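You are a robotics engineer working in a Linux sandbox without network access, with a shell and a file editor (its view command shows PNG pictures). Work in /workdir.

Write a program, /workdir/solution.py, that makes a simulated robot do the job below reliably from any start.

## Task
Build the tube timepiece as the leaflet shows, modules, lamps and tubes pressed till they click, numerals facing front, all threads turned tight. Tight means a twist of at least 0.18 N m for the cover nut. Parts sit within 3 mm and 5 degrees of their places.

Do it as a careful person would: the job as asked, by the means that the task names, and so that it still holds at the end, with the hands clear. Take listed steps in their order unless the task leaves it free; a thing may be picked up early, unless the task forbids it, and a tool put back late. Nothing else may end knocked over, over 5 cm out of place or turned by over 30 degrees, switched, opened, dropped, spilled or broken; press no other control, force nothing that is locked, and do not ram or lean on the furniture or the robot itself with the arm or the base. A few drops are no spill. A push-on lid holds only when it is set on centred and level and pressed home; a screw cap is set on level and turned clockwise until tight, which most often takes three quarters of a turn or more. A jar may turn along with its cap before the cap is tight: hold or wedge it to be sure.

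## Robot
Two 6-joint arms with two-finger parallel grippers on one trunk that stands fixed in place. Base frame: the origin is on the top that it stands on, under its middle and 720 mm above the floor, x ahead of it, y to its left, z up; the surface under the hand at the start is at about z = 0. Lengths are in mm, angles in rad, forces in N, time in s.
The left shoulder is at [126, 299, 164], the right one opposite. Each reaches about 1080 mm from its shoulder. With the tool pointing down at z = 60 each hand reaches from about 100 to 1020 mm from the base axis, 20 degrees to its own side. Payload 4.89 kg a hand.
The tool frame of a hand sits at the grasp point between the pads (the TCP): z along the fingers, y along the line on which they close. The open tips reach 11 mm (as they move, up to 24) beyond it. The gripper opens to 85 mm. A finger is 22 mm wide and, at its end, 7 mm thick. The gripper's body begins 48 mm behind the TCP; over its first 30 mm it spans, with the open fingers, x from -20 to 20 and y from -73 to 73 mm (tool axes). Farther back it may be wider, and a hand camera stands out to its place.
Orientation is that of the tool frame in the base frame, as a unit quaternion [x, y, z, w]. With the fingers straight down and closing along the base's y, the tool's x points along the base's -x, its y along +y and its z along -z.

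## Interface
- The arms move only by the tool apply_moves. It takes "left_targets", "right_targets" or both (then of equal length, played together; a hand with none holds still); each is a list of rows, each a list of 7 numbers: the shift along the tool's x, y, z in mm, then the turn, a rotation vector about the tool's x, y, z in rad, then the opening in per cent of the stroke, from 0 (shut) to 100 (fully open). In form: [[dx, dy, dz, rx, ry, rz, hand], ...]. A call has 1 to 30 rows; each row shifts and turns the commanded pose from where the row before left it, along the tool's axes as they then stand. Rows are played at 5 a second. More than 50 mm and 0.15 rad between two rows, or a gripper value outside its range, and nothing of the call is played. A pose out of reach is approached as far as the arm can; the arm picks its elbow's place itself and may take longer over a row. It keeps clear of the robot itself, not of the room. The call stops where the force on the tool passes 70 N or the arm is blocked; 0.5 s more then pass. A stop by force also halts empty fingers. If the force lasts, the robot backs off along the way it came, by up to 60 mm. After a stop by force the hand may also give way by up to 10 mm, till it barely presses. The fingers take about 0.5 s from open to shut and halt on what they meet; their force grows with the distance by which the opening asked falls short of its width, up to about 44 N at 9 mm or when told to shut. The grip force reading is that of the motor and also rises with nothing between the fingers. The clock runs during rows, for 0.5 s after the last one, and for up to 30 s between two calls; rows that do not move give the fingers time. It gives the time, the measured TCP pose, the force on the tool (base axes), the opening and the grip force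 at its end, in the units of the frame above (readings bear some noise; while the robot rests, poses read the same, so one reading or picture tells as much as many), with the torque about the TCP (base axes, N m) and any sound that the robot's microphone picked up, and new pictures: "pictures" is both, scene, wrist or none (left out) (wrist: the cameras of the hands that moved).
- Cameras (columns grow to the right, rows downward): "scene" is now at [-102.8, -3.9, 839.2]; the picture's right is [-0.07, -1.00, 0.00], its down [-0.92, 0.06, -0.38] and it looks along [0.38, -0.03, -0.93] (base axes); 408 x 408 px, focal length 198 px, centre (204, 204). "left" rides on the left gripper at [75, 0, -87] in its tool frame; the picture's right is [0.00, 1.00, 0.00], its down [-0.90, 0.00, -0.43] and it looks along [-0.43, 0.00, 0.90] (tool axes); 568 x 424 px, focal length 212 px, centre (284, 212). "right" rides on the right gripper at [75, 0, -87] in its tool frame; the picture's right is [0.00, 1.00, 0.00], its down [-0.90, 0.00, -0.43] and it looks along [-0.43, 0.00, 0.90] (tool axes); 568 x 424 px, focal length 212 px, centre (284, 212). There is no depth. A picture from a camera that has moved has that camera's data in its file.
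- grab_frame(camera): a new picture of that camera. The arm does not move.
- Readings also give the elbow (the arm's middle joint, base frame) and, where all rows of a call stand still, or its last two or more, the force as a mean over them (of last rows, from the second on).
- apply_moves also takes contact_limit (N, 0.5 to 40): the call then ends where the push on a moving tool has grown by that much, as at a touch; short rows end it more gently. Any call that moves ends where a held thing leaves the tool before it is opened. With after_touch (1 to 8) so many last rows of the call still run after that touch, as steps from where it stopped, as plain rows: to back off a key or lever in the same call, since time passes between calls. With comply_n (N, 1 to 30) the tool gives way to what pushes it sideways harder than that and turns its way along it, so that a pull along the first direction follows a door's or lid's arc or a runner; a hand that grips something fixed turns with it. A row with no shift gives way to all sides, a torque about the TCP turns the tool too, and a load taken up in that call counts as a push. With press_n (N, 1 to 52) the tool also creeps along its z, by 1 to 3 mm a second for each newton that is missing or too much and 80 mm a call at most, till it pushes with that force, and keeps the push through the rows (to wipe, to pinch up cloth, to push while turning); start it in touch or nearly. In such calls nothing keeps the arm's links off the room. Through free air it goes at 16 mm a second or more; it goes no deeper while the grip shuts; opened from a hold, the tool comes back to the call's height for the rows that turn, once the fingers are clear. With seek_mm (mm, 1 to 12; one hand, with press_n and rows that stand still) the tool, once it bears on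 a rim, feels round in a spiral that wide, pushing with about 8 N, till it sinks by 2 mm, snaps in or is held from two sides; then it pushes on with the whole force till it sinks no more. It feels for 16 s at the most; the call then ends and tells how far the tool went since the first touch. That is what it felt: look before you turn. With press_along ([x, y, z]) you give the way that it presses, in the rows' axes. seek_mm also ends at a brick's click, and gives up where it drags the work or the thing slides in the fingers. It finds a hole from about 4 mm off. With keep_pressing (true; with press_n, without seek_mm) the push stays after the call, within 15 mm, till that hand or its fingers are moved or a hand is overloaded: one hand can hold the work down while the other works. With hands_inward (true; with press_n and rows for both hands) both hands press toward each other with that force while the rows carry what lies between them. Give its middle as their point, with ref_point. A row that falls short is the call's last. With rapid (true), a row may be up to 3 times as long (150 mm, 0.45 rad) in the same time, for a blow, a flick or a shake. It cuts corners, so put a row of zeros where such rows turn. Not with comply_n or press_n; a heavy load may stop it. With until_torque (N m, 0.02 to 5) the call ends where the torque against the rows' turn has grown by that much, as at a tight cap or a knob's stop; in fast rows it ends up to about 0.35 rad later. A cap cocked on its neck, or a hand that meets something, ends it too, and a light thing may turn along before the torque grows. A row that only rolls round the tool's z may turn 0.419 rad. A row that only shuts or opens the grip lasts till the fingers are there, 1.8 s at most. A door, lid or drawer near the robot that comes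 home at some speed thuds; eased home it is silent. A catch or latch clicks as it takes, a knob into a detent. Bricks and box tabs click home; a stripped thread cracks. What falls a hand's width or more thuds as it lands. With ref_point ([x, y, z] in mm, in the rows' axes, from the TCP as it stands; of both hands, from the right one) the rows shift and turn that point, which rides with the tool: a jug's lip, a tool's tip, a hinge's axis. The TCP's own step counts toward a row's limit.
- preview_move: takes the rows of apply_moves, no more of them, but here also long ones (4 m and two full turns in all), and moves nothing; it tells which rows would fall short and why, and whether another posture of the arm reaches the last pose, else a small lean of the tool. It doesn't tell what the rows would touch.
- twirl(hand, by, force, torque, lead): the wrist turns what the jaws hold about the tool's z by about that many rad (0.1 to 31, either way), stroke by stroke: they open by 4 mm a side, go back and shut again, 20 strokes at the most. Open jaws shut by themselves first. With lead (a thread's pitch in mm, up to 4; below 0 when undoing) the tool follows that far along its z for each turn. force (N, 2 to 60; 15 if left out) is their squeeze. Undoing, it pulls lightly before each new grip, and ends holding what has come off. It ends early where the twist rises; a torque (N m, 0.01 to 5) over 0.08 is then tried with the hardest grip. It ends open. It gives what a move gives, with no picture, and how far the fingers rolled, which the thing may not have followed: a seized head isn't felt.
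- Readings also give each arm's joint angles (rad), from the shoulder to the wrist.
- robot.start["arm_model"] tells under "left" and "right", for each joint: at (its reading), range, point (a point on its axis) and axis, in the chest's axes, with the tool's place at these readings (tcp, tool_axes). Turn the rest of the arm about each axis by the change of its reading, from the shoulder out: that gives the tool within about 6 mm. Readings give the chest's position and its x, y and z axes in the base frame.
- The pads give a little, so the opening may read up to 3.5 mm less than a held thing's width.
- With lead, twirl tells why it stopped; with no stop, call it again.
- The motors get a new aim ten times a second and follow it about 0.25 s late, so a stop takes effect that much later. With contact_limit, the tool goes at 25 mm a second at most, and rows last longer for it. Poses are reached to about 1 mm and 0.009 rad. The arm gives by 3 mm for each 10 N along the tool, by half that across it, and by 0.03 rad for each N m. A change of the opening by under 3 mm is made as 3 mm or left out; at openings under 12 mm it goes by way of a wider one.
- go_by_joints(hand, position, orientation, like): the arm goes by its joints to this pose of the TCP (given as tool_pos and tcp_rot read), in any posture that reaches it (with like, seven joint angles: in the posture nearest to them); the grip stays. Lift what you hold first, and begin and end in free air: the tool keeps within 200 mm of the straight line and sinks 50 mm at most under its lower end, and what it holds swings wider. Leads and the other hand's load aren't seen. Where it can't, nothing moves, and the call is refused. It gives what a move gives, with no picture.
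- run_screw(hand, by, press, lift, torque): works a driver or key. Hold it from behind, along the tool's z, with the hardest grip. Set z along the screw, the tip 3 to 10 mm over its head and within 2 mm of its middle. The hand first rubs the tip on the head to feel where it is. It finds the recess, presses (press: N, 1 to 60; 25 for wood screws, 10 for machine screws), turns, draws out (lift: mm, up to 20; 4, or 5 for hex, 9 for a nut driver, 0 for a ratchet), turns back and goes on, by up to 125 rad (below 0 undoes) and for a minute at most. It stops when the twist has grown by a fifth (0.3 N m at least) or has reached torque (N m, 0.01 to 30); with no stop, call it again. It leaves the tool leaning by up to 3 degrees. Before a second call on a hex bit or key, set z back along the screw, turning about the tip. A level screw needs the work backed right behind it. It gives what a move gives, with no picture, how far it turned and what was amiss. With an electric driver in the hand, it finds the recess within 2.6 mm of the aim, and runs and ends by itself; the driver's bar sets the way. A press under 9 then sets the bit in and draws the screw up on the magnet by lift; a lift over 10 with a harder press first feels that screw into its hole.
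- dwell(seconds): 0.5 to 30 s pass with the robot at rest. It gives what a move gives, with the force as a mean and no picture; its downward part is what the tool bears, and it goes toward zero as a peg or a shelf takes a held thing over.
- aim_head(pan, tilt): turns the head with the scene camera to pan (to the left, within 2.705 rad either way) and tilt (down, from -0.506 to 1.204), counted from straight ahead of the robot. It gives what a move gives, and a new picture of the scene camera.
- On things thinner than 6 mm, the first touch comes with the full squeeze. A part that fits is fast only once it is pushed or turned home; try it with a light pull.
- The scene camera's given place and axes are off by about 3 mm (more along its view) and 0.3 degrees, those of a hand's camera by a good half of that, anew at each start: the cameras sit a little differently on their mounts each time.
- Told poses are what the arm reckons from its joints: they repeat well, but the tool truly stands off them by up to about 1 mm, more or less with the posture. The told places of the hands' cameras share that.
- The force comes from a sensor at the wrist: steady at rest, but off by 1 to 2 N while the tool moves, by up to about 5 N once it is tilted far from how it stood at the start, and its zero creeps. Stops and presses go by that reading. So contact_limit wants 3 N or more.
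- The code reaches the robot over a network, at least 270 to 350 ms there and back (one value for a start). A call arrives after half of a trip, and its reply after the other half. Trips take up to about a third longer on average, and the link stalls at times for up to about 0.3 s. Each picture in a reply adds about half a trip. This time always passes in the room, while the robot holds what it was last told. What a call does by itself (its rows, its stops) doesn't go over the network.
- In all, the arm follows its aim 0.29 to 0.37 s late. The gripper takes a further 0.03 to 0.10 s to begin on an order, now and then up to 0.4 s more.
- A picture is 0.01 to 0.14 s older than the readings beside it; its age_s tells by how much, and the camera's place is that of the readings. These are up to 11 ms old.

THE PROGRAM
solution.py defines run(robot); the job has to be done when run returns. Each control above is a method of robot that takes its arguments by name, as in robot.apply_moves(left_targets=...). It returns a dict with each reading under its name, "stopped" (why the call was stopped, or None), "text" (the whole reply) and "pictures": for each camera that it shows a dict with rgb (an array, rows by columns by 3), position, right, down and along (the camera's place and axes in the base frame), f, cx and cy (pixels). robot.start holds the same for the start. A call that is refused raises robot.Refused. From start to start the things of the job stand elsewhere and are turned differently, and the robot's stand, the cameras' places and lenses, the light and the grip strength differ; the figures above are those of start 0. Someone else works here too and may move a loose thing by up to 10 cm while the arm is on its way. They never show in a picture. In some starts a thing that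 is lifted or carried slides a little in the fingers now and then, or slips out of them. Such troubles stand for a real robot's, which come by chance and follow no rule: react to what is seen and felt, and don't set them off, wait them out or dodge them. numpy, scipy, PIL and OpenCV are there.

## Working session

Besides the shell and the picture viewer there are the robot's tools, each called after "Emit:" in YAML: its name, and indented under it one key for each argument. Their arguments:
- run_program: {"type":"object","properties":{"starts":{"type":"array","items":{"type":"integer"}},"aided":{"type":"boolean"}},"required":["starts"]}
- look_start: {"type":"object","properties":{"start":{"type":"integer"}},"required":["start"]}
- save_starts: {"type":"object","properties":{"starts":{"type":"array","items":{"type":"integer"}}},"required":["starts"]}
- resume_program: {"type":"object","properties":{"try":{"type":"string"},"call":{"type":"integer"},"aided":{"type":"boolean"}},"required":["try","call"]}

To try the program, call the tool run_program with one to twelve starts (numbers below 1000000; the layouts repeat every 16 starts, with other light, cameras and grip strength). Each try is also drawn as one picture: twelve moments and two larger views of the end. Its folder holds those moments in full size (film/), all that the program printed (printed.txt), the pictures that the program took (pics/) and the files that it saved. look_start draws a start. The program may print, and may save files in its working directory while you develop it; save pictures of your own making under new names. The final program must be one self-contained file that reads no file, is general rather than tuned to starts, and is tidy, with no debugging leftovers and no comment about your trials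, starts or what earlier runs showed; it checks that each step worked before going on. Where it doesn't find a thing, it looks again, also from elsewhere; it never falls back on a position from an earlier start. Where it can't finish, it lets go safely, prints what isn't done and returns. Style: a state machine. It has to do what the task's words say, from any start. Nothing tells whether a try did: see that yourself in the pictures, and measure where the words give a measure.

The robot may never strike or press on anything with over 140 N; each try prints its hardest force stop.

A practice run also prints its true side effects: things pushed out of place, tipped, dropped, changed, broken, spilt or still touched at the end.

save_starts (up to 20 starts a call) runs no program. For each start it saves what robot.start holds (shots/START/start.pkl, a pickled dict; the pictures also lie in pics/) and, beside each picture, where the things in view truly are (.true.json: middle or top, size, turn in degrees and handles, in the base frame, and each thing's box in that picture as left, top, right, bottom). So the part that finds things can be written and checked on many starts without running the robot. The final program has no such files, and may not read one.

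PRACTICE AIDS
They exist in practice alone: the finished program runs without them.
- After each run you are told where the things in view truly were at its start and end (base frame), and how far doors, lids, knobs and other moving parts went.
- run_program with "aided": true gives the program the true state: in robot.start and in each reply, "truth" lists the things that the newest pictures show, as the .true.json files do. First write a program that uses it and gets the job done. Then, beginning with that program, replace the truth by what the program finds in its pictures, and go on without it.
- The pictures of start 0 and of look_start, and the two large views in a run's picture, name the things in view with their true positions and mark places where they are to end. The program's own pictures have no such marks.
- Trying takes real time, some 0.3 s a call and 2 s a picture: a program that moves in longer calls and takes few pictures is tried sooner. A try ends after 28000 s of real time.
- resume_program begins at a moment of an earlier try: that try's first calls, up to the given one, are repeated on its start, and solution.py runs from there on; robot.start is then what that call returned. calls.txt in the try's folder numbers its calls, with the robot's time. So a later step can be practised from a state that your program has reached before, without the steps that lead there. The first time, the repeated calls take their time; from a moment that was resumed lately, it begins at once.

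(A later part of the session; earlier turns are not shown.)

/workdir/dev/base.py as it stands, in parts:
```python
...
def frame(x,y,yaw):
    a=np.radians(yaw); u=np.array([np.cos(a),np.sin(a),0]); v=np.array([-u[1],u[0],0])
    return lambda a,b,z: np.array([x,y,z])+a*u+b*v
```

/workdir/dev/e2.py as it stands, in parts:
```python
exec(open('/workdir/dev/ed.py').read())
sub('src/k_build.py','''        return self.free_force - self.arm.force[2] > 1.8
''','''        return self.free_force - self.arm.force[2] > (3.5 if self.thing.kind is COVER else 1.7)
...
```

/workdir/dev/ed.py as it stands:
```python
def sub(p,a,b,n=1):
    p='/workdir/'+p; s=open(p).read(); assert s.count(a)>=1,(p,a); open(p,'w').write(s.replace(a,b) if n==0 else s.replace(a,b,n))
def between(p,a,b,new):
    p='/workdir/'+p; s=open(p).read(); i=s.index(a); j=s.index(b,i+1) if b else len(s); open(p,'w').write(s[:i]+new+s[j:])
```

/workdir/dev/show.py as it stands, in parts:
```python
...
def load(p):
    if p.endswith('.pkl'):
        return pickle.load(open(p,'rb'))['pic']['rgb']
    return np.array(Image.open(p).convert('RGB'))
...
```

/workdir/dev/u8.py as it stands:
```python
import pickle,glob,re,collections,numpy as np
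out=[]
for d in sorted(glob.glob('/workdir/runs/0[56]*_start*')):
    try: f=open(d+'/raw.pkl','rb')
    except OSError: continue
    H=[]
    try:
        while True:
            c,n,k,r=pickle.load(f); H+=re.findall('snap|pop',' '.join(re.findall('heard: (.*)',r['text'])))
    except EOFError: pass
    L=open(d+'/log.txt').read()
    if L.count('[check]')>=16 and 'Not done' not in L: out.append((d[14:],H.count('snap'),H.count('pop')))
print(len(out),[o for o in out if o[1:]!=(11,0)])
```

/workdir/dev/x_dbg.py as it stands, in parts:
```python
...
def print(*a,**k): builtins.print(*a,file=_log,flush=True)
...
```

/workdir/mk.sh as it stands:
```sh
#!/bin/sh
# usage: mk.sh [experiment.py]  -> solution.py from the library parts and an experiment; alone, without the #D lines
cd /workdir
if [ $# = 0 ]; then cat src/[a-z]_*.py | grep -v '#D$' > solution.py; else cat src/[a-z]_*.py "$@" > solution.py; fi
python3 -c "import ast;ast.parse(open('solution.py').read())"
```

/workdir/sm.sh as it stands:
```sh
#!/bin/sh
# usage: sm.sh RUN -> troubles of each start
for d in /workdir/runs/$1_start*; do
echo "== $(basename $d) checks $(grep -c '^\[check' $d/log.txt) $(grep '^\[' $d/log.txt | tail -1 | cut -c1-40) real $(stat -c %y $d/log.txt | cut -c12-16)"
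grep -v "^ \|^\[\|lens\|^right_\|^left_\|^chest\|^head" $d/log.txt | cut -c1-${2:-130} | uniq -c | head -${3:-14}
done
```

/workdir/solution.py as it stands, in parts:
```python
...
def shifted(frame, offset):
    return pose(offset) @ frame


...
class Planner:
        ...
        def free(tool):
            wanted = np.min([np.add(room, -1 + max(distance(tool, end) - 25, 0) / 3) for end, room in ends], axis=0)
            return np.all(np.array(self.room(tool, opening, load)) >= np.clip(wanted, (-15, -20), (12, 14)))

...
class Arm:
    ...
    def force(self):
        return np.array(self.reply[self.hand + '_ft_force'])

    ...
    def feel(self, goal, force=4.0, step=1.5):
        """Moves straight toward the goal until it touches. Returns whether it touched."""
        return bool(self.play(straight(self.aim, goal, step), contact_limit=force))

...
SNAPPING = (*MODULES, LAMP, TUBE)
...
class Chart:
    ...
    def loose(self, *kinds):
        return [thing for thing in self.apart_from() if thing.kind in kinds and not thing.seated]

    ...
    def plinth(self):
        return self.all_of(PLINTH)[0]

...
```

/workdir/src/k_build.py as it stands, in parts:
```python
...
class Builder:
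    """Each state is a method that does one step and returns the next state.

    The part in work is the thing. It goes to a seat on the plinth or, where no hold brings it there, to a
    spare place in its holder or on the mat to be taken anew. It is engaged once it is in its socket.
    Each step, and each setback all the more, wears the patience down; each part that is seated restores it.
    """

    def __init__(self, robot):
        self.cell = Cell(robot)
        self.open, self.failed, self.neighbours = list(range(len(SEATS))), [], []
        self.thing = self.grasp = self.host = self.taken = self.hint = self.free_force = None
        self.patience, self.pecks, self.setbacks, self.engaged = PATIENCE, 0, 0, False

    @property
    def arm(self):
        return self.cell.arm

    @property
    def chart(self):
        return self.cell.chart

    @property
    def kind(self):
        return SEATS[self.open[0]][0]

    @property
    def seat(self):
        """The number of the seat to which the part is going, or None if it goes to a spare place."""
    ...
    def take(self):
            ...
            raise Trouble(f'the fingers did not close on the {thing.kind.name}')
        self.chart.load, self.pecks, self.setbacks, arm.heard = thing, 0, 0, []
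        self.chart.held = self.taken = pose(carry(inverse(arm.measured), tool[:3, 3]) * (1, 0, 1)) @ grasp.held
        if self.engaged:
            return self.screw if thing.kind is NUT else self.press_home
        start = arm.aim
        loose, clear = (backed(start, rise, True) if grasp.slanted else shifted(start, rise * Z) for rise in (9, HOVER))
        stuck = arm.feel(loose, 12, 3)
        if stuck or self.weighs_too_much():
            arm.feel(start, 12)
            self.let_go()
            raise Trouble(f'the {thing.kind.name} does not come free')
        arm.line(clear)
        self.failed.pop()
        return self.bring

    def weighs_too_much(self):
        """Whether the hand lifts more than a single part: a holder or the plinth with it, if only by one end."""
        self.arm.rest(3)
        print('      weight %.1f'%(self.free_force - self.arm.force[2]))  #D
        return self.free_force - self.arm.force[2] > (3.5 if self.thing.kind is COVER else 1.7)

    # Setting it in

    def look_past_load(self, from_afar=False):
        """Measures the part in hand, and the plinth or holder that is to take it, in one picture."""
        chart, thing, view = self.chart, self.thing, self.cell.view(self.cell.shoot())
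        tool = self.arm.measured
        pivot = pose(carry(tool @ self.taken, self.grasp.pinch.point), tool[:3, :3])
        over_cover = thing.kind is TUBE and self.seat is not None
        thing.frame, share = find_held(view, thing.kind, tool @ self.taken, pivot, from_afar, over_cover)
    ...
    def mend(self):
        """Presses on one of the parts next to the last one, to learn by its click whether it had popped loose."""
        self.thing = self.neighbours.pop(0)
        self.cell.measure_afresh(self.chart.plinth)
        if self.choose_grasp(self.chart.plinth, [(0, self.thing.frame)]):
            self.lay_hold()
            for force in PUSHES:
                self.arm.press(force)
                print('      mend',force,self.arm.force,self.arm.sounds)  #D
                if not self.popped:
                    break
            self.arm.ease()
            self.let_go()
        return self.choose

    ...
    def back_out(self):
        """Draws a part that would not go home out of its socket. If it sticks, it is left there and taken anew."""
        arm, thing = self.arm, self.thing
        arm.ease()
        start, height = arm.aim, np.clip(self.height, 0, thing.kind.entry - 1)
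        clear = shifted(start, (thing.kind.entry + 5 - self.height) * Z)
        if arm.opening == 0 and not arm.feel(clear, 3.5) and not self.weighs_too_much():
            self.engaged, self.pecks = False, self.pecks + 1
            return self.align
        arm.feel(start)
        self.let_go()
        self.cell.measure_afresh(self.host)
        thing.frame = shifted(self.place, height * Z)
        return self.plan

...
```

```bash
cd /workdir && cat > dev/v7.py <<'E'
import pickle,sys,re,numpy as np
run,a,b=sys.argv[1],int(sys.argv[2]),int(sys.argv[3])
f=open('runs/%s/raw.pkl'%run,'rb'); R=[]
try:
    while True: R.append(pickle.load(f))
except EOFError: pass
for n,name,k,rep in R:
    if a<=n<=b and 'left_ft_force' in rep:
        h=k.get('hand') or ('left' if 'left_targets' in k else 'right')
        print(n,name[:5],len(k.get(h+'_targets',[])),{x:y for x,y in k.items() if x in('contact_limit','press_n','until_torque')},rep[h+'_tool_pos'],rep[h+'_ft_force'],rep[h+'_finger_gap'],(rep['stopped'] or '')[:40],re.findall('heard: (.*)',rep['text']))
E
python3 dev/v7.py 069_start0 390 400; python3 dev/v7.py 069_start3 387 394;  sed -n 469,492p runs/069_start0/log.txt | cut -c1-140 | grep -v "TRUE\|host"
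```

```text
390 apply 2 {'press_n': 4} [106.7, -3.5, 70.0] [-0.2, -2.4, 4.9] 25.9  []
391 apply 2 {} [106.6, -3.6, 69.9] [-1.3, -2.7, 2.7] 25.9  []
392 apply 10 {'contact_limit': 3.5} [106.6, -3.7, 69.9] [0.1, 1.0, -1.0] 25.9 stopped in row 1 (right hand): the force []
393 apply 1 {'contact_limit': 4.0} [106.8, -3.9, 69.9] [0.3, 0.4, -1.0] 25.9 stopped in row 1 (right hand): the force []
394 apply 1 {} [106.8, -3.9, 69.9] [0.0, 0.0, -0.8] 34.7  []
395 apply 2 {} [106.9, -3.2, 125.2] [0.0, -0.5, -0.8] 34.7  []
396 apply 2 {} [107.0, -3.1, 125.1] [0.0, -0.6, -0.8] 34.7  []
397 go_by 0 {} [107.0, -3.1, 125.1] [0.3, 0.0, -0.5] 34.7  []
398 go_by 0 {} [106.9, -3.1, 125.1] [0.2, 0.0, -0.6] 34.7  []
400 apply 4 {} [190.2, 86.1, 145.0] [-0.4, -0.6, 0.0] 34.7  []
387 apply 2 {} [282.7, 13.9, 70.5] [0.3, 0.4, -0.6] 25.6  []
388 apply 2 {} [282.6, 13.8, 70.5] [-0.8, -0.8, 0.2] 25.6  []
389 apply 9 {'contact_limit': 3.5} [282.5, 13.6, 70.5] [-0.1, -2.5, 0.8] 25.6 stopped in row 3 (right hand): the force []
390 apply 1 {'contact_limit': 4.0} [282.4, 13.6, 70.5] [-0.5, -2.5, 0.9] 25.6  []
391 apply 1 {} [282.4, 13.8, 70.5] [0.0, -0.1, -0.6] 34.4  []
392 apply 2 {} [283.0, 13.7, 125.5] [-0.5, -0.4, 0.4] 34.4  []
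393 go_by 0 {} [283.1, 13.9, 125.4] [-0.6, -0.9, 0.4] 34.4  []
HARNESS knock 5.5 Counter({'snap': 9, 'pop': 1})
   shot 92 right t 1420.7 [219. 105. 152.] yaw 30 lean 4
   shot 93 right t 1425.7 [209. 149. 146.] yaw 39 lean 0
      load 0.45 0.44 [-0.05  0.01  0.02] [ 0. -0.  0.] gap 17.3
   shot 94 right t 1431.4 [209. 149. 103.] yaw 39 lean 0
      load 0.70 0.47 [-0.17 -0.12  0.02] [ 0.  -0.1  0. ] gap 17.3
      miss 0.72 [188.31  87.45   0.14] -125.88
   shot 95 right t 1435.3 [209. 149. 104.] yaw 39 lean 0
      load 0.65 0.50 [ 0.06 -0.13  0.  ] [0.  0.1 0. ] gap 17.3
      miss 0.10 [188.14  87.37   0.29] -125.95
      peck 0 touch 1.5 height 1.5 [ 0.7 -0.3  0.5] [] [ 0.09 -0.5 ]
      ! apply_moves 737 stopped in row 13 (right hand): the torque grew by the amount asked; the commanded pose is now the measured one []
      ! apply_moves 738 stopped in row 22 (right hand): the torque grew by the amount asked; the commanded pose is now the measured one []
      ends [ 13.1 -11.1] []
      ! apply_moves 741 None ['snap']
      press 18 height 0.1 [-2.4 -4.5 16.4] ['snap']
```

```bash
cd /workdir && grep -n "snap\|pop\|\[check\]\|\[mend\|^\[plan\]" runs/069_start0/log.txt | grep -v "press \|peck " | cut -c1-110 | tail -42
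```

```text
153:[check] t 464.9 call 229 cpu 0.8 
159:[plan] t 479.4 call 237 cpu 0.2 left seat 4 cost 3 lean 0/0 open 26
178:[check] t 540.6 call 268 cpu 0.9 
184:[plan] t 553.9 call 276 cpu 0.1 right seat 5 cost 10 lean 0/0 open 51
205:[check] t 636.5 call 312 cpu 1.1 
211:[plan] t 650.0 call 320 cpu 1.5 right seat 7 cost 22 lean 0/0 open 39
258:[plan] t 813.5 call 402 cpu 1.0 right seat 7 cost 22 lean 0/0 open 39
269:[check] t 847.4 call 421 cpu 1.1 
275:[plan] t 861.3 call 429 cpu 1.4 right seat 6 cost 29 lean 0/0 open 39
317:[check] t 1034.5 call 507 cpu 0.7 
323:[plan] t 1048.0 call 515 cpu 0.3 right seat 8 cost 2 lean 0/0 open 25
338:      ! apply_moves 536 None ['snap']
340:[check] t 1089.2 call 541 cpu 0.0 
346:[plan] t 1101.5 call 549 cpu 0.2 right seat 9 cost 2 lean 0/0 open 25
361:      ! apply_moves 570 None ['snap']
363:[check] t 1147.5 call 575 cpu 0.0 
368:[plan] t 1157.2 call 579 cpu 0.1 right seat 10 cost 6 lean 0/0 open 31
386:      ! apply_moves 605 None ['snap']
388:[check] t 1211.0 call 610 cpu 0.0 
393:[plan] t 1216.2 call 614 cpu 0.1 right seat 15 cost 6 lean 0/0 open 31
411:      ! apply_moves 644 None ['snap']
413:[check] t 1285.7 call 649 cpu 0.0 
418:[plan] t 1292.1 call 653 cpu 0.4 right seat 12 cost 4 lean 0/0 open 31
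436:      ! apply_moves 680 None ['snap']
438:[check] t 1355.9 call 685 cpu 0.0 
443:[plan] t 1361.8 call 689 cpu 0.4 right seat 11 cost 2 lean 0/0 open 31
467:      ! apply_moves 717 None ['pop']
468:      ! apply_moves 718 None ['snap']
469:HARNESS knock 5.5 Counter({'snap': 9, 'pop': 1})
491:      ! apply_moves 741 None ['snap']
493:[check] t 1460.5 call 746 cpu 0.0 
498:[plan] t 1466.1 call 750 cpu 0.3 right seat 13 cost 5 lean 0/0 open 31
517:      ! apply_moves 776 None ['pop']
518:HARNESS knock 5.5 Counter({'snap': 10, 'pop': 2})
535:      ! apply_moves 797 None ['snap']
537:[check] t 1559.0 call 802 cpu 0.0 
540:      ! apply_moves 813 None ['snap']
541:      mend 18 [-1.9 -4.7 17.3] Counter({'snap': 12, 'pop': 2})
542:[mend] t 1580.9 call 818 cpu 1.2 
547:[plan] t 1587.3 call 822 cpu 0.2 left seat 14 cost 7 lean 0/0 open 31
565:      ! apply_moves 853 None ['snap']
567:[check] t 1671.0 call 858 cpu 0.0 
```

```bash
cd /workdir && cat > dev/e3.py <<'E'
exec(open('/workdir/dev/ed.py').read())
s=open('src/k_build.py').read()
a=s.index('    def weighs_too_much'); b=s.index('    # Setting it in')
s=s[:a]+s[b:]
s=s.replace('self.neighbours','self.suspects')
open('src/k_build.py','w').write(s)
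sub('src/k_build.py','''        if stuck or self.weighs_too_much():
''','''        print('      weight %.1f'%self.weight)  #D
        if stuck or self.weight > 3.5:
''')
sub('src/k_build.py','''    @property
    def popped(self):''','''    @property
    def weight(self):
        """How much more the hand bears than when it last hung free."""
        return self.free_force - self.arm.force[2]

    @property
    def popped(self):''')
sub('src/k_build.py','''        clear = shifted(start, (thing.kind.entry + 5 - self.height) * Z)
        if arm.opening == 0 and not arm.feel(clear, 3.5) and not self.weighs_too_much():
''','''        clear = shifted(start, (thing.kind.entry + 5 - self.height) * Z)
        if arm.opening == 0 and not arm.feel(clear, 3.5) and self.weight < 1.9:
''')
sub('src/k_build.py','''        self.suspects = sorted(others, key=lambda other: np.linalg.norm(other.middle - thing.middle))[:3]
''','''        others.sort(key=lambda other: np.linalg.norm(other.middle - thing.middle))
        self.suspects = others[:3] + [thing] * (thing.kind in SNAPPING)
''')
sub('src/k_build.py','''"""Presses on one of the parts next to the last one, to learn by its click whether it had popped loose."""''',
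'''"""Presses on one of the parts round the last seat that was worked on; the one that popped loose will click."""''')
sub('src/k_build.py','''    Each step, and each setback all the more, wears the patience down; each part that is seated restores it.
''','''    Each step, and each setback all the more, wears the patience down; each part that is seated restores it.
''')
E
python3 dev/e3.py; ./mk.sh; awk 'length>120' solution.py; cat > dev/x_ph.py <<'E'

# harness: a pop that was none, after the last tube, on some starts
_check=Builder.check
def check(self):
    r=_check(self)
    if not self.open and int(self.chart.plinth.frame[0,3]/20)%3==0: self.arm.sounds['pop']+=1; builtins.print('harness: phantom pop')
    return r
Builder.check=check
E
./mk.sh dev/x_dbg.py dev/x_ph.py
```

```text
(no output)
```

Emit:
run_program:
  starts: [170,172,175,181,182,183,184,185,186,187,188,189]

```text
start 170: the program ran to its end; ended at 2030 s after 939 calls; force stops 0; side effects: none; picture: runs/070_start170/film.png
truly, at the start (base frame, mm): clock plinth middle [174.0, 244.0, 26.0], turned 7.0 degrees; cover spacer middle [246.0, 517.0, 6.0], turned 153.0 degrees; clock cover middle [331.0, 553.0, 14.0], turned -83.0 degrees; supply module middle [355.0, 112.0, 17.0], turned -90.0 degrees; controller module middle [355.0, 182.0, 16.0], turned -90.0 degrees; timekeeper module middle [355.0, 260.0, 16.0], turned -90.0 degrees; cover nut middle [179.0, 445.0, 8.0], turned 152.0 degrees; digit tube middle [201.0, 836.0, 39.0], turned -115.0 degrees; digit tube middle [248.0, 814.0, 39.0], turned -80.0 degrees; digit tube middle [179.0, 791.0, 39.0], turned -135.0 degrees; digit tube middle [226.0, 769.0, 39.0], turned -105.0 degrees; digit tube middle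 [158.0, 746.0, 39.0], turned -155.0 degrees; digit tube middle [205.0, 724.0, 39.0], turned -100.0 degrees; dot lamp middle [184.0, 679.0, 29.0], turned -115.0 degrees; leaflet middle [491.0, 845.0, 133.0], turned 90.0 degrees; leaflet middle [491.0, -40.0, 133.0], turned 90.0 degrees
truly, at the end (base frame, mm): clock plinth middle [175.0, 244.0, 26.0], turned 7.0 degrees; clock cover middle [177.0, 226.0, 42.0], turned -173.0 degrees; supply module middle [97.0, 259.0, 39.0], turned 7.0 degrees; controller module middle [172.0, 268.0, 38.0], turned 7.0 degrees; timekeeper module middle [241.0, 277.0, 38.0], turned 8.0 degrees; cover nut middle [58.0, 210.0, 51.0], turned -97.0 degrees; digit tube middle [190.0, 227.0, 62.0], turned 8.0 degrees; digit tube middle [115.0, 218.0, 62.0], turned 7.0 degrees; digit tube middle [238.0, 234.0, 62.0], turned 8.0 degrees; digit tube middle [90.0, 215.0, 62.0], turned 8.0 degrees; digit tube middle [164.0, 224.0, 62.0], turned 8.0 degrees; dot lamp middle [214.0, 230.0, 52.0], turned 136.0 degrees; dot lamp middle [140.0, 221.0, 52.0], turned 73.0 degrees

start 172: the program ran to its end; ended at 1460 s after 760 calls; force stops 0; side effects: none; picture: runs/070_start172/film.png
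truly, at the start (base frame, mm): clock plinth middle [147.0, 9.0, 26.0], turned -85.0 degrees; cover spacer middle [236.0, 187.0, 6.0], turned -174.0 degrees; clock cover middle [369.0, 82.0, 14.0], turned -80.0 degrees; supply module middle [384.0, -365.0, 17.0], turned -88.0 degrees; controller module middle [381.0, -295.0, 16.0], turned -88.0 degrees; timekeeper module middle [398.0, -89.0, 9.0], turned 1.0 degrees; cover nut middle [290.0, -349.0, 8.0], turned 164.0 degrees; digit tube middle [266.0, 397.0, 39.0], turned -66.0 degrees; digit tube middle [313.0, 418.0, 39.0], turned -31.0 degrees; digit tube middle [286.0, 351.0, 39.0], turned -86.0 degrees; digit tube middle [334.0, 373.0, 39.0], turned -56.0 degrees; digit tube middle [307.0, 306.0, 39.0], turned -106.0 degrees; digit tube middle [354.0, 327.0, 39.0], turned -51.0 degrees; dot lamp middle [327.0, 260.0, 29.0], turned -66.0 degrees; dot lamp middle [375.0, 282.0, 29.0], turned -66.0 degrees; leaflet middle [539.0, -50.0, 133.0], turned -90.0 degrees
truly, at the end (base frame, mm): clock plinth middle [148.0, 10.0, 26.0], turned -85.0 degrees; clock cover middle [128.0, 9.0, 42.0], turned -85.0 degrees; supply module middle [166.0, 87.0, 39.0], turned -86.0 degrees; controller module middle [172.0, 13.0, 38.0], turned -85.0 degrees; timekeeper module middle [177.0, -57.0, 38.0], turned -85.0 degrees; cover nut middle [119.0, 128.0, 51.0], turned 76.0 degrees; dot lamp middle [126.0, 46.0, 52.0], turned -32.0 degrees; dot lamp middle [132.0, -28.0, 52.0], turned 87.0 degrees

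start 175: the program ran to its end; ended at 1786 s after 915 calls; force stops 0; side effects: none; picture: runs/070_start175/film.png
truly, at the start (base frame, mm): clock plinth middle [186.0, -70.0, 26.0], turned -74.0 degrees; clock cover middle [336.0, 17.0, 14.0], turned -80.0 degrees; supply module middle [350.0, -469.0, 10.0], turned -90.0 degrees; controller module middle [331.0, -317.0, 16.0], turned -98.0 degrees; timekeeper module middle [341.0, -240.0, 16.0], turned -98.0 degrees; cover nut middle [143.0, -272.0, 8.0], turned -164.0 degrees; digit tube middle [282.0, 349.0, 39.0], turned -85.0 degrees; digit tube middle [232.0, 263.0, 39.0], turned -105.0 degrees; leaflet middle [508.0, -99.0, 133.0], turned -91.0 degrees; leaflet middle [491.0, 345.0, 133.0], turned 90.0 degrees; hood nut middle [675.0, 114.0, 125.0], turned 90.0 degrees; hood nut middle [675.0, 246.0, 125.0], turned 90.0 degrees; cover rest middle [336.0, 17.0, 6.0], turned -80.0 degrees; yellow scrap tray middle [675.0, 420.0, 13.0], turned 90.0 degrees; inlet hood middle [675.0, 180.0, 127.0], turned 90.0 degrees; fleece cassette middle [675.0, 180.0, 100.0], turned 90.0 degrees
truly, at the end (base frame, mm): clock plinth middle [184.0, -71.0, 26.0], turned -74.0 degrees; clock cover middle [166.0, -76.0, 42.0], turned -74.0 degrees; supply module middle [187.0, 8.0, 39.0], turned -75.0 degrees; controller module middle [207.0, -64.0, 38.0], turned -73.0 degrees; timekeeper module middle [226.0, -132.0, 38.0], turned -73.0 degrees; cover nut middle [133.0, 39.0, 51.0], turned 16.0 degrees; digit tube middle [183.0, -136.0, 62.0], turned -75.0 degrees; digit tube middle [170.0, -89.0, 62.0], turned -73.0 degrees; digit tube middle [142.0, 8.0, 62.0], turned -74.0 degrees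; digit tube middle [163.0, -64.0, 62.0], turned -73.0 degrees; dot lamp middle [156.0, -40.0, 52.0], turned -74.0 degrees; dot lamp middle [176.0, -112.0, 52.0], turned 46.0 degrees
harness: phantom pop

start 181: the program ran to its end; ended at 1693 s after 827 calls; force stops 0; side effects: none; picture: runs/070_start181/film.png
truly, at the start (base frame, mm): clock plinth middle [130.0, -135.0, 26.0], turned 7.0 degrees; clock cover middle [402.0, 20.0, 14.0], turned -90.0 degrees; supply module middle [335.0, -345.0, 17.0], turned -114.0 degrees; controller module middle [364.0, -281.0, 16.0], turned -114.0 degrees; timekeeper module middle [396.0, -210.0, 16.0], turned -114.0 degrees; digit tube middle [308.0, 302.0, 39.0], turned -63.0 degrees; digit tube middle [300.0, 253.0, 39.0], turned -88.0 degrees; digit tube middle [293.0, 203.0, 39.0], turned -83.0 degrees; dot lamp middle [286.0, 154.0, 29.0], turned -98.0 degrees; leaflet middle [551.0, -46.0, 133.0], turned -87.0 degrees; leaflet middle [541.0, 395.0, 133.0], turned 90.0 degrees; hood nut middle [725.0, 296.0, 125.0], turned 90.0 degrees; inlet hood middle [725.0, 230.0, 127.0], turned 90.0 degrees; fleece cassette middle [725.0, 230.0, 100.0], turned 90.0 degrees; hood nut middle [725.0, 164.0, 125.0], turned 90.0 degrees; new cassette middle [725.0, 230.0, 80.0], turned 90.0 degrees
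truly, at the end (base frame, mm): clock plinth middle [130.0, -135.0, 26.0], turned 7.0 degrees; clock cover middle [132.0, -154.0, 42.0], turned 7.0 degrees; supply module middle [53.0, -120.0, 39.0], turned 7.0 degrees; controller module middle [128.0, -111.0, 38.0], turned 8.0 degrees; timekeeper module middle [197.0, -102.0, 38.0], turned 7.0 degrees; digit tube middle [45.0, -164.0, 62.0], turned 8.0 degrees; digit tube middle [146.0, -152.0, 62.0], turned 8.0 degrees; digit tube middle [220.0, -143.0, 62.0], turned 7.0 degrees; digit tube middle [71.0, -161.0, 62.0], turned 8.0 degrees; dot lamp middle [170.0, -149.0, 52.0], turned 146.0 degrees
harness: phantom pop

start 182: the program ran to its end; ended at 1584 s after 813 calls; force stops 0; side effects: none; picture: runs/070_start182/film.png
truly, at the start (base frame, mm): clock plinth middle [178.0, 46.0, 26.0], turned -105.0 degrees; cover spacer middle [278.0, -310.0, 6.0], turned 114.0 degrees; clock cover middle [330.0, 38.0, 14.0], turned -95.0 degrees; supply module middle [354.0, -325.0, 17.0], turned -93.0 degrees; controller module middle [357.0, -255.0, 16.0], turned -93.0 degrees; timekeeper module middle [360.0, -177.0, 16.0], turned -93.0 degrees; cover nut middle [272.0, -222.0, 8.0], turned -80.0 degrees; cover nut middle [203.0, -191.0, 8.0], turned 1.0 degrees; digit tube middle [223.0, 408.0, 39.0], turned -90.0 degrees; digit tube middle [275.0, 408.0, 39.0], turned -55.0 degrees; digit tube middle [223.0, 358.0, 39.0], turned -110.0 degrees; digit tube middle [275.0, 358.0, 39.0], turned -80.0 degrees; digit tube middle [223.0, 308.0, 39.0], turned -130.0 degrees; digit tube middle [275.0, 308.0, 39.0], turned -75.0 degrees; dot lamp middle [223.0, 258.0, 29.0], turned -90.0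 degrees; dot lamp middle [275.0, 258.0, 29.0], turned -90.0 degrees
truly, at the end (base frame, mm): clock plinth middle [179.0, 45.0, 26.0], turned -105.0 degrees; cover spacer middle [193.0, 166.0, 34.0], turned 142.0 degrees; clock cover middle [160.0, 50.0, 42.0], turned 75.0 degrees; supply module middle [222.0, 111.0, 39.0], turned -105.0 degrees; controller module middle [202.0, 39.0, 38.0], turned -106.0 degrees; timekeeper module middle [183.0, -29.0, 38.0], turned -104.0 degrees; cover nut middle [129.0, -66.0, 51.0], turned -92.0 degrees; cover nut middle [192.0, 166.0, 51.0], turned 6.0 degrees; digit tube middle [184.0, 135.0, 62.0], turned -106.0 degrees; digit tube middle [177.0, 110.0, 62.0], turned -104.0 degrees; digit tube middle [137.0, -35.0, 62.0], turned -105.0 degrees; digit tube middle [157.0, 38.0, 62.0], turned -104.0 degrees; digit tube middle [164.0, 63.0, 62.0], turned -104.0 degrees; digit tube middle [144.0, -10.0, 62.0], turned -106.0 degrees; dot lamp middle [171.0, 86.0, 52.0], turned -76.0 degrees; dot lamp middle [151.0, 14.0, 52.0], turned 44.0 degrees

start 183: the program ran to its end; ended at 1682 s after 863 calls; force stops 0; side effects: none; picture: runs/070_start183/film.png
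truly, at the start (base frame, mm): clock plinth middle [201.0, 44.0, 26.0], turned -40.0 degrees; cover spacer middle [308.0, -205.0, 6.0], turned 135.0 degrees; cover spacer middle [367.0, -415.0, 6.0], turned 85.0 degrees; clock cover middle [398.0, 58.0, 14.0], turned -90.0 degrees; supply module middle [387.0, -346.0, 17.0], turned -83.0 degrees; controller module middle [379.0, -277.0, 16.0], turned -83.0 degrees; timekeeper module middle [371.0, -199.0, 16.0], turned -83.0 degrees; digit tube middle [342.0, 384.0, 39.0], turned -98.0 degrees; digit tube middle [394.0, 377.0, 39.0], turned -63.0 degrees; digit tube middle [335.0, 334.0, 39.0], turned -118.0 degrees; digit tube middle [387.0, 327.0, 39.0], turned -88.0 degrees; digit tube middle [328.0, 285.0, 39.0], turned -138.0 degrees; digit tube middle [380.0, 278.0, 39.0], turned -83.0 degrees; dot lamp middle [321.0, 235.0, 29.0], turned -98.0 degrees; dot lamp middle [373.0, 228.0, 29.0], turned -98.0 degrees; leaflet middle [541.0, 395.0, 133.0], turned 90.0 degrees
truly, at the end (base frame, mm): clock plinth middle [199.0, 42.0, 26.0], turned -43.0 degrees; clock cover middle [186.0, 28.0, 42.0], turned 137.0 degrees; supply module middle [161.0, 111.0, 39.0], turned -43.0 degrees; controller module middle [216.0, 59.0, 38.0], turned -44.0 degrees; timekeeper module middle [266.0, 11.0, 38.0], turned -43.0 degrees; cover nut middle [273.0, -54.0, 51.0], turned 35.0 degrees; cover nut middle [99.0, 110.0, 51.0], turned 21.0 degrees; digit tube middle [177.0, 37.0, 62.0], turned -42.0 degrees; digit tube middle [141.0, 70.0, 62.0], turned -42.0 degrees; digit tube middle [250.0, -32.0, 62.0], turned -31.0 degrees; digit tube middle [196.0, 19.0, 62.0], turned -42.0 degrees; digit tube middle [122.0, 88.0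, 62.0], turned -42.0 degrees; digit tube middle [231.0, -15.0, 62.0], turned -44.0 degrees; dot lamp middle [213.0, 2.0, 52.0], turned 97.0 degrees; dot lamp middle [159.0, 53.0, 52.0], turned -25.0 degrees
harness: phantom pop

start 184: the program ran to its end; ended at 1853 s after 850 calls; force stops 0; side effects: none; picture: runs/070_start184/film.png
truly, at the start (base frame, mm): clock plinth middle [142.0, 33.0, 26.0], turned 102.0 degrees; clock cover middle [332.0, 13.0, 14.0], turned -87.0 degrees; controller module middle [348.0, -360.0, 16.0], turned -86.0 degrees; timekeeper module middle [320.0, -234.0, 8.0], turned -134.0 degrees; cover nut middle [271.0, -322.0, 8.0], turned 87.0 degrees; cover nut middle [148.0, -372.0, 8.0], turned 102.0 degrees; digit tube middle [279.0, 373.0, 39.0], turned -85.0 degrees; digit tube middle [331.0, 378.0, 39.0], turned -50.0 degrees; digit tube middle [284.0, 323.0, 39.0], turned -105.0 degrees; digit tube middle [335.0, 328.0, 39.0], turned -75.0 degrees; digit tube middle [288.0, 273.0, 39.0], turned -125.0 degrees; digit tube middle [340.0, 278.0, 39.0], turned -70.0 degrees; dot lamp middle [293.0, 224.0, 29.0], turned -85.0 degrees; dot lamp middle [344.0, 228.0, 29.0], turned -85.0 degrees; leaflet middle [491.0, 345.0, 133.0], turned 90.0 degrees; leaflet middle [489.0, -100.0, 133.0], turned -90.0 degrees
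truly, at the end (base frame, mm): clock plinth middle [142.0, 34.0, 26.0], turned 102.0 degrees; clock cover middle [161.0, 39.0, 42.0], turned 101.0 degrees; supply module middle [134.0, -44.0, 39.0], turned 102.0 degrees; controller module middle [119.0, 30.0, 38.0], turned 102.0 degrees; timekeeper module middle [105.0, 98.0, 38.0], turned 102.0 degrees; cover nut middle [137.0, 156.0, 51.0], turned 73.0 degrees; cover nut middle [185.0, -80.0, 51.0], turned -99.0 degrees; digit tube middle [143.0, 124.0, 62.0], turned 102.0 degrees; digit tube middle [158.0, 51.0, 62.0], turned 103.0 degrees; digit tube middle [163.0, 25.0, 62.0], turned 102.0 degrees; digit tube middle [148.0, 99.0, 62.0], turned 102.0 degrees; dot lamp middle [153.0, 75.0, 52.0], turned -103.0 degrees

start 185: the program ran to its end; ended at 1556 s after 812 calls; force stops 0; side effects: none; picture: runs/070_start185/film.png
truly, at the start (base frame, mm): clock plinth middle [171.0, -100.0, 26.0], turned 63.0 degrees; clock cover middle [402.0, 20.0, 14.0], turned -90.0 degrees; supply module middle [405.0, -338.0, 17.0], turned -90.0 degrees; controller module middle [405.0, -268.0, 16.0], turned -90.0 degrees; timekeeper module middle [405.0, -190.0, 16.0], turned -90.0 degrees; cover nut middle [349.0, -331.0, 8.0], turned -14.0 degrees; cover nut middle [331.0, -206.0, 8.0], turned -64.0 degrees; digit tube middle [237.0, 306.0, 39.0], turned -73.0 degrees; digit tube middle [287.0, 322.0, 39.0], turned -38.0 degrees; digit tube middle [252.0, 259.0, 39.0], turned -93.0 degrees; leaflet middle [539.0, -50.0, 133.0], turned -90.0 degrees; hood nut middle [725.0, 296.0, 125.0], turned 90.0 degrees; leaflet middle [541.0, 395.0, 133.0], turned 90.0 degrees; inlet hood middle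 [725.0, 230.0, 127.0], turned 90.0 degrees; fleece cassette middle [725.0, 230.0, 100.0], turned 90.0 degrees; new cassette middle [725.0, 230.0, 80.0], turned 90.0 degrees
truly, at the end (base frame, mm): clock plinth middle [170.0, -100.0, 26.0], turned 63.0 degrees; clock cover middle [187.0, -108.0, 42.0], turned 63.0 degrees; supply module middle [115.0, -155.0, 39.0], turned 63.0 degrees; controller module middle [149.0, -88.0, 38.0], turned 62.0 degrees; timekeeper module middle [181.0, -26.0, 38.0], turned 63.0 degrees; cover nut middle [132.0, -215.0, 51.0], turned -10.0 degrees; cover nut middle [242.0, -2.0, 51.0], turned 17.0 degrees; digit tube middle [227.0, -30.0, 62.0], turned 62.0 degrees; digit tube middle [216.0, -53.0, 62.0], turned 65.0 degrees; digit tube middle [147.0, -186.0, 62.0], turned 63.0 degrees; digit tube middle [159.0, -163.0, 62.0], turned 64.0 degrees; digit tube middle [181.0, -120.0, 62.0], turned 64.0 degrees; digit tube middle [193.0, -97.0, 62.0], turned 64.0 degrees; dot lamp middle [204.0, -75.0, 52.0], turned -132.0 degrees

start 186: the program ran to its end; ended at 1901 s after 886 calls; force stops 0; side effects: none; picture: runs/070_start186/film.png
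truly, at the start (base frame, mm): clock plinth middle [174.0, 244.0, 26.0], turned 7.0 degrees; cover spacer middle [246.0, 517.0, 6.0], turned 153.0 degrees; cover spacer middle [141.0, 485.0, 6.0], turned 94.0 degrees; clock cover middle [331.0, 553.0, 14.0], turned -83.0 degrees; supply module middle [355.0, 112.0, 17.0], turned -90.0 degrees; controller module middle [355.0, 182.0, 16.0], turned -90.0 degrees; timekeeper module middle [355.0, 260.0, 16.0], turned -90.0 degrees; cover nut middle [36.0, 105.0, 8.0], turned -36.0 degrees; digit tube middle [201.0, 836.0, 39.0], turned -115.0 degrees; digit tube middle [248.0, 814.0, 39.0], turned -80.0 degrees; digit tube middle [179.0, 791.0, 39.0], turned -135.0 degrees; digit tube middle [226.0, 769.0, 39.0], turned -105.0 degrees; digit tube middle [158.0, 746.0, 39.0], turned -155.0 degrees; digit tube middle [205.0, 724.0, 39.0], turned -100.0 degrees; dot lamp middle [137.0, 701.0, 29.0], turned -115.0 degrees; dot lamp middle [184.0, 679.0, 29.0], turned -115.0 degrees
truly, at the end (base frame, mm): clock plinth middle [174.0, 243.0, 26.0], turned 8.0 degrees; clock cover middle [177.0, 225.0, 42.0], turned -172.0 degrees; supply module middle [97.0, 257.0, 39.0], turned 7.0 degrees; controller module middle [171.0, 267.0, 38.0], turned 9.0 degrees; timekeeper module middle [240.0, 277.0, 38.0], turned 8.0 degrees; cover nut middle [58.0, 208.0, 51.0], turned -93.0 degrees; digit tube middle [190.0, 226.0, 62.0], turned 9.0 degrees; digit tube middle [89.0, 213.0, 62.0], turned 8.0 degrees; digit tube middle [115.0, 216.0, 62.0], turned 9.0 degrees; digit tube middle [164.0, 223.0, 62.0], turned 9.0 degrees; dot lamp middle [139.0, 220.0, 52.0], turned -16.0 degrees; dot lamp middle [214.0, 230.0, 52.0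], turned 136.0 degrees

start 187: the program ran to its end; ended at 1725 s after 872 calls; force stops 0; side effects: none; picture: runs/070_start187/film.png
truly, at the start (base frame, mm): clock plinth middle [191.0, 155.0, 26.0], turned 77.0 degrees; cover spacer middle [339.0, -219.0, 6.0], turned 66.0 degrees; clock cover middle [352.0, -6.0, 14.0], turned -112.0 degrees; supply module middle [407.0, -372.0, 17.0], turned -89.0 degrees; controller module middle [407.0, -302.0, 16.0], turned -89.0 degrees; timekeeper module middle [406.0, -224.0, 16.0], turned -89.0 degrees; cover nut middle [311.0, -327.0, 8.0], turned 86.0 degrees; digit tube middle [310.0, 405.0, 39.0], turned -84.0 degrees; digit tube middle [361.0, 410.0, 39.0], turned -49.0 degrees; digit tube middle [315.0, 355.0, 39.0], turned -104.0 degrees; digit tube middle [367.0, 361.0, 39.0], turned -74.0 degrees; digit tube middle [321.0, 305.0, 39.0], turned -124.0 degrees; digit tube middle [373.0, 311.0, 39.0], turned -69.0 degrees; dot lamp middle [327.0, 256.0, 29.0], turned -84.0 degrees; dot lamp middle [326.0, 161.0, 6.0], turned -133.0 degrees; leaflet middle [539.0, -50.0, 133.0], turned -90.0 degrees
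truly, at the end (base frame, mm): clock plinth middle [189.0, 154.0, 26.0], turned 77.0 degrees; clock cover middle [209.0, 151.0, 42.0], turned -103.0 degrees; supply module middle [149.0, 87.0, 39.0], turned 77.0 degrees; controller module middle [166.0, 160.0, 38.0], turned 77.0 degrees; timekeeper module middle [181.0, 228.0, 38.0], turned 78.0 degrees; cover nut middle [234.0, 267.0, 51.0], turned 86.0 degrees; digit tube middle [227.0, 236.0, 62.0], turned 78.0 degrees; digit tube middle [211.0, 163.0, 62.0], turned 77.0 degrees; digit tube middle [205.0, 138.0, 62.0], turned 78.0 degrees; digit tube middle [222.0, 211.0, 63.0], turned 78.0 degrees; dot lamp middle [216.0, 187.0, 52.0], turned -126.0 degrees; dot lamp middle [200.0, 114.0, 52.0], turned 93.0 degrees
harness: phantom pop

start 188: the program ran to its end; ended at 1580 s after 766 calls; force stops 0; side effects: none; picture: runs/070_start188/film.png
truly, at the start (base frame, mm): clock plinth middle [147.0, 9.0, 26.0], turned -85.0 degrees; cover spacer middle [236.0, 187.0, 6.0], turned -174.0 degrees; cover spacer middle [225.0, -178.0, 6.0], turned 113.0 degrees; clock cover middle [369.0, 82.0, 14.0], turned -80.0 degrees; supply module middle [384.0, -365.0, 17.0], turned -88.0 degrees; controller module middle [381.0, -295.0, 16.0], turned -88.0 degrees; timekeeper module middle [398.0, -89.0, 9.0], turned 1.0 degrees; cover nut middle [290.0, -349.0, 8.0], turned 164.0 degrees; cover nut middle [220.0, -393.0, 8.0], turned 145.0 degrees; digit tube middle [266.0, 397.0, 39.0], turned -66.0 degrees; digit tube middle [313.0, 418.0, 39.0], turned -31.0 degrees; digit tube middle [286.0, 351.0, 39.0], turned -86.0 degrees; digit tube middle [334.0, 373.0, 39.0], turned -56.0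 degrees; digit tube middle [307.0, 306.0, 39.0], turned -106.0 degrees; digit tube middle [354.0, 327.0, 39.0], turned -51.0 degrees; dot lamp middle [327.0, 260.0, 29.0], turned -66.0 degrees
truly, at the end (base frame, mm): clock plinth middle [148.0, 10.0, 26.0], turned -86.0 degrees; clock cover middle [129.0, 8.0, 42.0], turned -86.0 degrees; supply module middle [166.0, 87.0, 39.0], turned -86.0 degrees; controller module middle [172.0, 12.0, 38.0], turned -85.0 degrees; timekeeper module middle [177.0, -58.0, 38.0], turned -85.0 degrees; dot lamp middle [126.0, 46.0, 52.0], turned -33.0 degrees; dot lamp middle [132.0, -29.0, 52.0], turned 88.0 degrees

start 189: the program ran to its end; ended at 1634 s after 801 calls; force stops 0; side effects: none; picture: runs/070_start189/film.png
truly, at the start (base frame, mm): clock plinth middle [215.0, 108.0, 26.0], turned 76.0 degrees; clock cover middle [367.0, 43.0, 14.0], turned -87.0 degrees; supply module middle [322.0, -306.0, 17.0], turned -98.0 degrees; controller module middle [332.0, -237.0, 16.0], turned -98.0 degrees; timekeeper module middle [343.0, -160.0, 16.0], turned -98.0 degrees; digit tube middle [334.0, 367.0, 39.0], turned -86.0 degrees; digit tube middle [386.0, 371.0, 39.0], turned -51.0 degrees; digit tube middle [338.0, 317.0, 39.0], turned -106.0 degrees; digit tube middle [389.0, 321.0, 39.0], turned -76.0 degrees; digit tube middle [341.0, 267.0, 39.0], turned -126.0 degrees; digit tube middle [393.0, 271.0, 39.0], turned -71.0 degrees; dot lamp middle [344.0, 218.0, 29.0], turned -86.0 degrees; dot lamp middle [396.0, 221.0, 29.0], turned -86.0 degrees; leaflet middle [550.0, -50.0, 133.0], turned -87.0 degrees; leaflet middle [541.0, 395.0, 133.0], turned 90.0 degrees; cover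 rest middle [367.0, 43.0, 6.0], turned -87.0 degrees
truly, at the end (base frame, mm): clock plinth middle [215.0, 109.0, 26.0], turned 76.0 degrees; clock cover middle [233.0, 104.0, 42.0], turned -104.0 degrees; supply module middle [174.0, 42.0, 39.0], turned 76.0 degrees; controller module middle [192.0, 115.0, 38.0], turned 76.0 degrees; timekeeper module middle [209.0, 183.0, 38.0], turned 77.0 degrees; cover nut middle [262.0, 221.0, 51.0], turned -99.0 degrees; digit tube middle [255.0, 190.0, 62.0], turned 77.0 degrees; digit tube middle [237.0, 117.0, 62.0], turned 77.0 degrees; digit tube middle [230.0, 92.0, 62.0], turned 77.0 degrees; digit tube middle [248.0, 165.0, 62.0], turned 75.0 degrees; dot lamp middle [242.0, 141.0, 52.0], turned -130.0 degrees
```

```bash
cd /workdir; for s in 175 181 183 187; do echo "== $s"; tac runs/070_start$s/log.txt | awk '{print} /^\[check\]/{exit}' | tac | grep -v "host\|shot" | cut -c1-130 | head -34; done
```

```text
== 175
[check] t 1679.9 call 848 cpu 0.0 
      mend 18 [-4.1 -4.7 18.7] Counter({'snap': 11, 'pop': 1})
      mend 25 [-2.2 -2.3 23.2] Counter({'snap': 11, 'pop': 1})
      mend 32 [-4.4 -3.7 32.8] Counter({'snap': 11, 'pop': 1})
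      mend 39 [-3.1 -2.  39.4] Counter({'snap': 11, 'pop': 1})
      mend 46 [-0.5  1.5 42.8] Counter({'snap': 11, 'pop': 1})
      ! apply_moves 864 None ['pop']
      ! apply_moves 866 None ['snap']
[mend] t 1709.6 call 868 cpu 1.0 
[mend] t 1714.2 call 872 cpu 2.3 
      mend 18 [-4.8 -5.1 17.7] Counter({'snap': 12, 'pop': 2})
      mend 25 [-2.9 -3.7 25.1] Counter({'snap': 12, 'pop': 2})
      mend 32 [-3.9 -1.6 30.1] Counter({'snap': 12, 'pop': 2})
      mend 39 [-2.4 -4.4 38.3] Counter({'snap': 12, 'pop': 2})
      mend 46 [-3.1 -1.1 43.3] Counter({'snap': 12, 'pop': 2})
[mend] t 1746.2 call 892 cpu 1.0 
      mend 18 [-5.5 -4.9 18.5] Counter({'snap': 12, 'pop': 2})
      mend 25 [-4.2 -3.5 26.5] Counter({'snap': 12, 'pop': 2})
      mend 32 [-2.4 -4.7 33.4] Counter({'snap': 12, 'pop': 2})
      mend 39 [-3.6 -3.3 38.8] Counter({'snap': 12, 'pop': 2})
      mend 46 [-1.9 -0.5 42.7] Counter({'snap': 12, 'pop': 2})
[mend] t 1776.0 call 912 cpu 1.0 
[stand_up] t 1785.5 call 915 cpu 0.2 
Not done: a part that has popped loose is not pressed home again
== 181
[check] t 1582.4 call 762 cpu 0.0 
      mend 18 [-4.3 -2.7 18.1] Counter({'snap': 12, 'pop': 2})
      mend 25 [-2.4 -3.6 23.2] Counter({'snap': 12, 'pop': 2})
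      mend 32 [-4.  -1.8 30.8] Counter({'snap': 12, 'pop': 2})
      mend 39 [-2.9 -0.3 37.6] Counter({'snap': 12, 'pop': 2})
      mend 46 [-0.8 -1.4 41.7] Counter({'snap': 12, 'pop': 2})
[mend] t 1614.3 call 782 cpu 1.1 
[mend] t 1619.0 call 786 cpu 2.4 
      mend 18 [-2.6 -4.1 15.5] Counter({'snap': 12, 'pop': 2})
      mend 25 [-2.1 -3.3 26.7] Counter({'snap': 12, 'pop': 2})
      mend 32 [-2.8 -3.7 30. ] Counter({'snap': 12, 'pop': 2})
      mend 39 [-1.3 -2.7 40.5] Counter({'snap': 12, 'pop': 2})
      mend 46 [-1.9 -2.1 42.8] Counter({'snap': 12, 'pop': 2})
[mend] t 1651.1 call 804 cpu 1.0 
      mend 18 [-4.  -3.5 19. ] Counter({'snap': 12, 'pop': 2})
      mend 25 [-2.5 -1.7 23.2] Counter({'snap': 12, 'pop': 2})
      mend 32 [-4.6 -2.8 32.6] Counter({'snap': 12, 'pop': 2})
      mend 39 [-3.4 -1.5 38.9] Counter({'snap': 12, 'pop': 2})
      mend 46 [ 0.1 -1.5 42.7] Counter({'snap': 12, 'pop': 2})
[mend] t 1682.8 call 824 cpu 1.0 
[stand_up] t 1692.5 call 827 cpu 0.2 
Not done: a part that has popped loose is not pressed home again
== 183
[check] t 1570.4 call 796 cpu 0.0 
      mend 18 [-2.2 -5.9 18.7] Counter({'snap': 10, 'pop': 2})
      mend 25 [-2.7 -3.9 22.4] Counter({'snap': 10, 'pop': 2})
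      mend 32 [-0.8 -3.4 32.4] Counter({'snap': 10, 'pop': 2})
      mend 39 [-1.2 -5.7 39.9] Counter({'snap': 10, 'pop': 2})
      mend 46 [-2.5 -3.8 44.8] Counter({'snap': 10, 'pop': 2})
[mend] t 1601.3 call 816 cpu 1.0 
[mend] t 1605.8 call 820 cpu 2.6 
      mend 18 [-6.8 -6.1 19. ] Counter({'snap': 10, 'pop': 2})
      mend 25 [-1.1 -4.4 22.9] Counter({'snap': 10, 'pop': 2})
      mend 32 [-2.  -2.8 30.1] Counter({'snap': 10, 'pop': 2})
      mend 39 [-3.6 -4.9 38.1] Counter({'snap': 10, 'pop': 2})
      mend 46 [-1.5 -2.3 44.3] Counter({'snap': 10, 'pop': 2})
[mend] t 1638.9 call 840 cpu 1.1 
      mend 18 [-3.2 -6.4 18.7] Counter({'snap': 10, 'pop': 2})
      mend 25 [-4.2 -1.9 25.2] Counter({'snap': 10, 'pop': 2})
      mend 32 [-1.9 -3.1 31.5] Counter({'snap': 10, 'pop': 2})
      mend 39 [-2.8 -2.8 39.5] Counter({'snap': 10, 'pop': 2})
      mend 46 [-0.6 -3.4 44.8] Counter({'snap': 10, 'pop': 2})
[mend] t 1669.3 call 860 cpu 1.0 
[stand_up] t 1681.7 call 863 cpu 0.7 
Not done: a part that has popped loose is not pressed home again
== 187
[check] t 1622.0 call 807 cpu 0.0 
      mend 18 [-5.7  1.8 18.7] Counter({'snap': 4, 'pop': 1})
      mend 25 [-4.7 -1.4 26.4] Counter({'snap': 4, 'pop': 1})
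      mend 32 [-2.9  2.4 31.4] Counter({'snap': 4, 'pop': 1})
      mend 39 [-2.1  0.1 39.7] Counter({'snap': 4, 'pop': 1})
      mend 46 [-2.2  0.4 41.9] Counter({'snap': 4, 'pop': 1})
[mend] t 1651.8 call 827 cpu 1.0 
[mend] t 1656.4 call 831 cpu 2.3 
      mend 18 [-3.6  2.9 18.4] Counter({'snap': 4, 'pop': 1})
      mend 25 [-2.4  0.8 25.9] Counter({'snap': 4, 'pop': 1})
      mend 32 [-3.8  1.6 32. ] Counter({'snap': 4, 'pop': 1})
      mend 39 [-2.2  3.  39. ] Counter({'snap': 4, 'pop': 1})
      mend 46 [-2.6 -0.2 41.8] Counter({'snap': 4, 'pop': 1})
[mend] t 1686.1 call 849 cpu 1.0 
      mend 18 [-4.9  2.1 18.5] Counter({'snap': 4, 'pop': 1})
      mend 25 [-3.4 -0.7 23.5] Counter({'snap': 4, 'pop': 1})
      mend 32 [-5.2  0.4 31.4] Counter({'snap': 4, 'pop': 1})
      mend 39 [-4.2  1.8 39.9] Counter({'snap': 4, 'pop': 1})
      mend 46 [-2.1  1.9 43.2] Counter({'snap': 4, 'pop': 1})
      ! apply_moves 865 None ['pop']
[mend] t 1715.4 call 869 cpu 0.9 
[stand_up] t 1724.7 call 872 cpu 0.1 
Not done: a part that has popped loose is not pressed home again
```

```bash
cd /workdir && ./sm.sh 070 130 8 2>&1 | head -70; python3 dev/u8.py | tail -8
```

```text
== 070_start170 checks 16 [stand_up] t 2030.0 call 939 cpu 0.1  real 17:33
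      1 bring: the left arm stopped short: stopped in row 15 (left hand): the held thing left the tool; the commanded pose is now the meas
      1 bring: the left arm stopped short: stopped in row 18 (left hand): the held thing left the tool; the commanded pose is now the meas
== 070_start172 checks 16 [stand_up] t 1459.4 call 760 cpu 0.6  real 17:18
== 070_start175 checks 16 [stand_up] t 1785.5 call 915 cpu 0.2  real 17:27
      1 bring: the left arm stopped short: stopped in row 3 (left hand): the held thing left the tool; the commanded pose is now the measu
      1 bring: the left arm stopped short: stopped in row 16 (left hand): the held thing left the tool; the commanded pose is now the meas
      1 Not done: a part that has popped loose is not pressed home again
== 070_start181 checks 16 [stand_up] t 1692.5 call 827 cpu 0.2  real 17:26
      1 Not done: a part that has popped loose is not pressed home again
== 070_start182 checks 16 [stand_up] t 1584.0 call 813 cpu 0.8  real 17:20
== 070_start183 checks 17 [stand_up] t 1681.7 call 863 cpu 0.7  real 17:26
      1 check: the tube is not on its seat
      1 Not done: a part that has popped loose is not pressed home again
== 070_start184 checks 16 [stand_up] t 1852.9 call 850 cpu 0.3  real 17:28
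      1 take: the left arm stopped short: it was held back
== 070_start185 checks 16 [stand_up] t 1556.3 call 812 cpu 0.8  real 17:19
== 070_start186 checks 16 [stand_up] t 1900.4 call 886 cpu 0.1  real 17:28
      1 the lamp is no longer where it was
      1 bring: the left arm stopped short: stopped in row 18 (left hand): the held thing left the tool; the commanded pose is now the meas
== 070_start187 checks 16 [stand_up] t 1724.7 call 872 cpu 0.1  real 17:26
      1 Not done: a part that has popped loose is not pressed home again
== 070_start188 checks 16 [stand_up] t 1580.0 call 766 cpu 0.6  real 17:19
== 070_start189 checks 16 [stand_up] t 1634.0 call 801 cpu 0.1  real 17:21
64 [('052_start109', 12, 1), ('058_start122', 12, 1), ('063_start138', 12, 1), ('064_start142', 12, 1), ('064_start152', 12, 1), ('066_start15', 12, 1), ('068_start170', 11, 1), ('069_start0', 13, 2), ('069_start10', 13, 2), ('069_start12', 13, 2), ('069_start3', 13, 2)]
```

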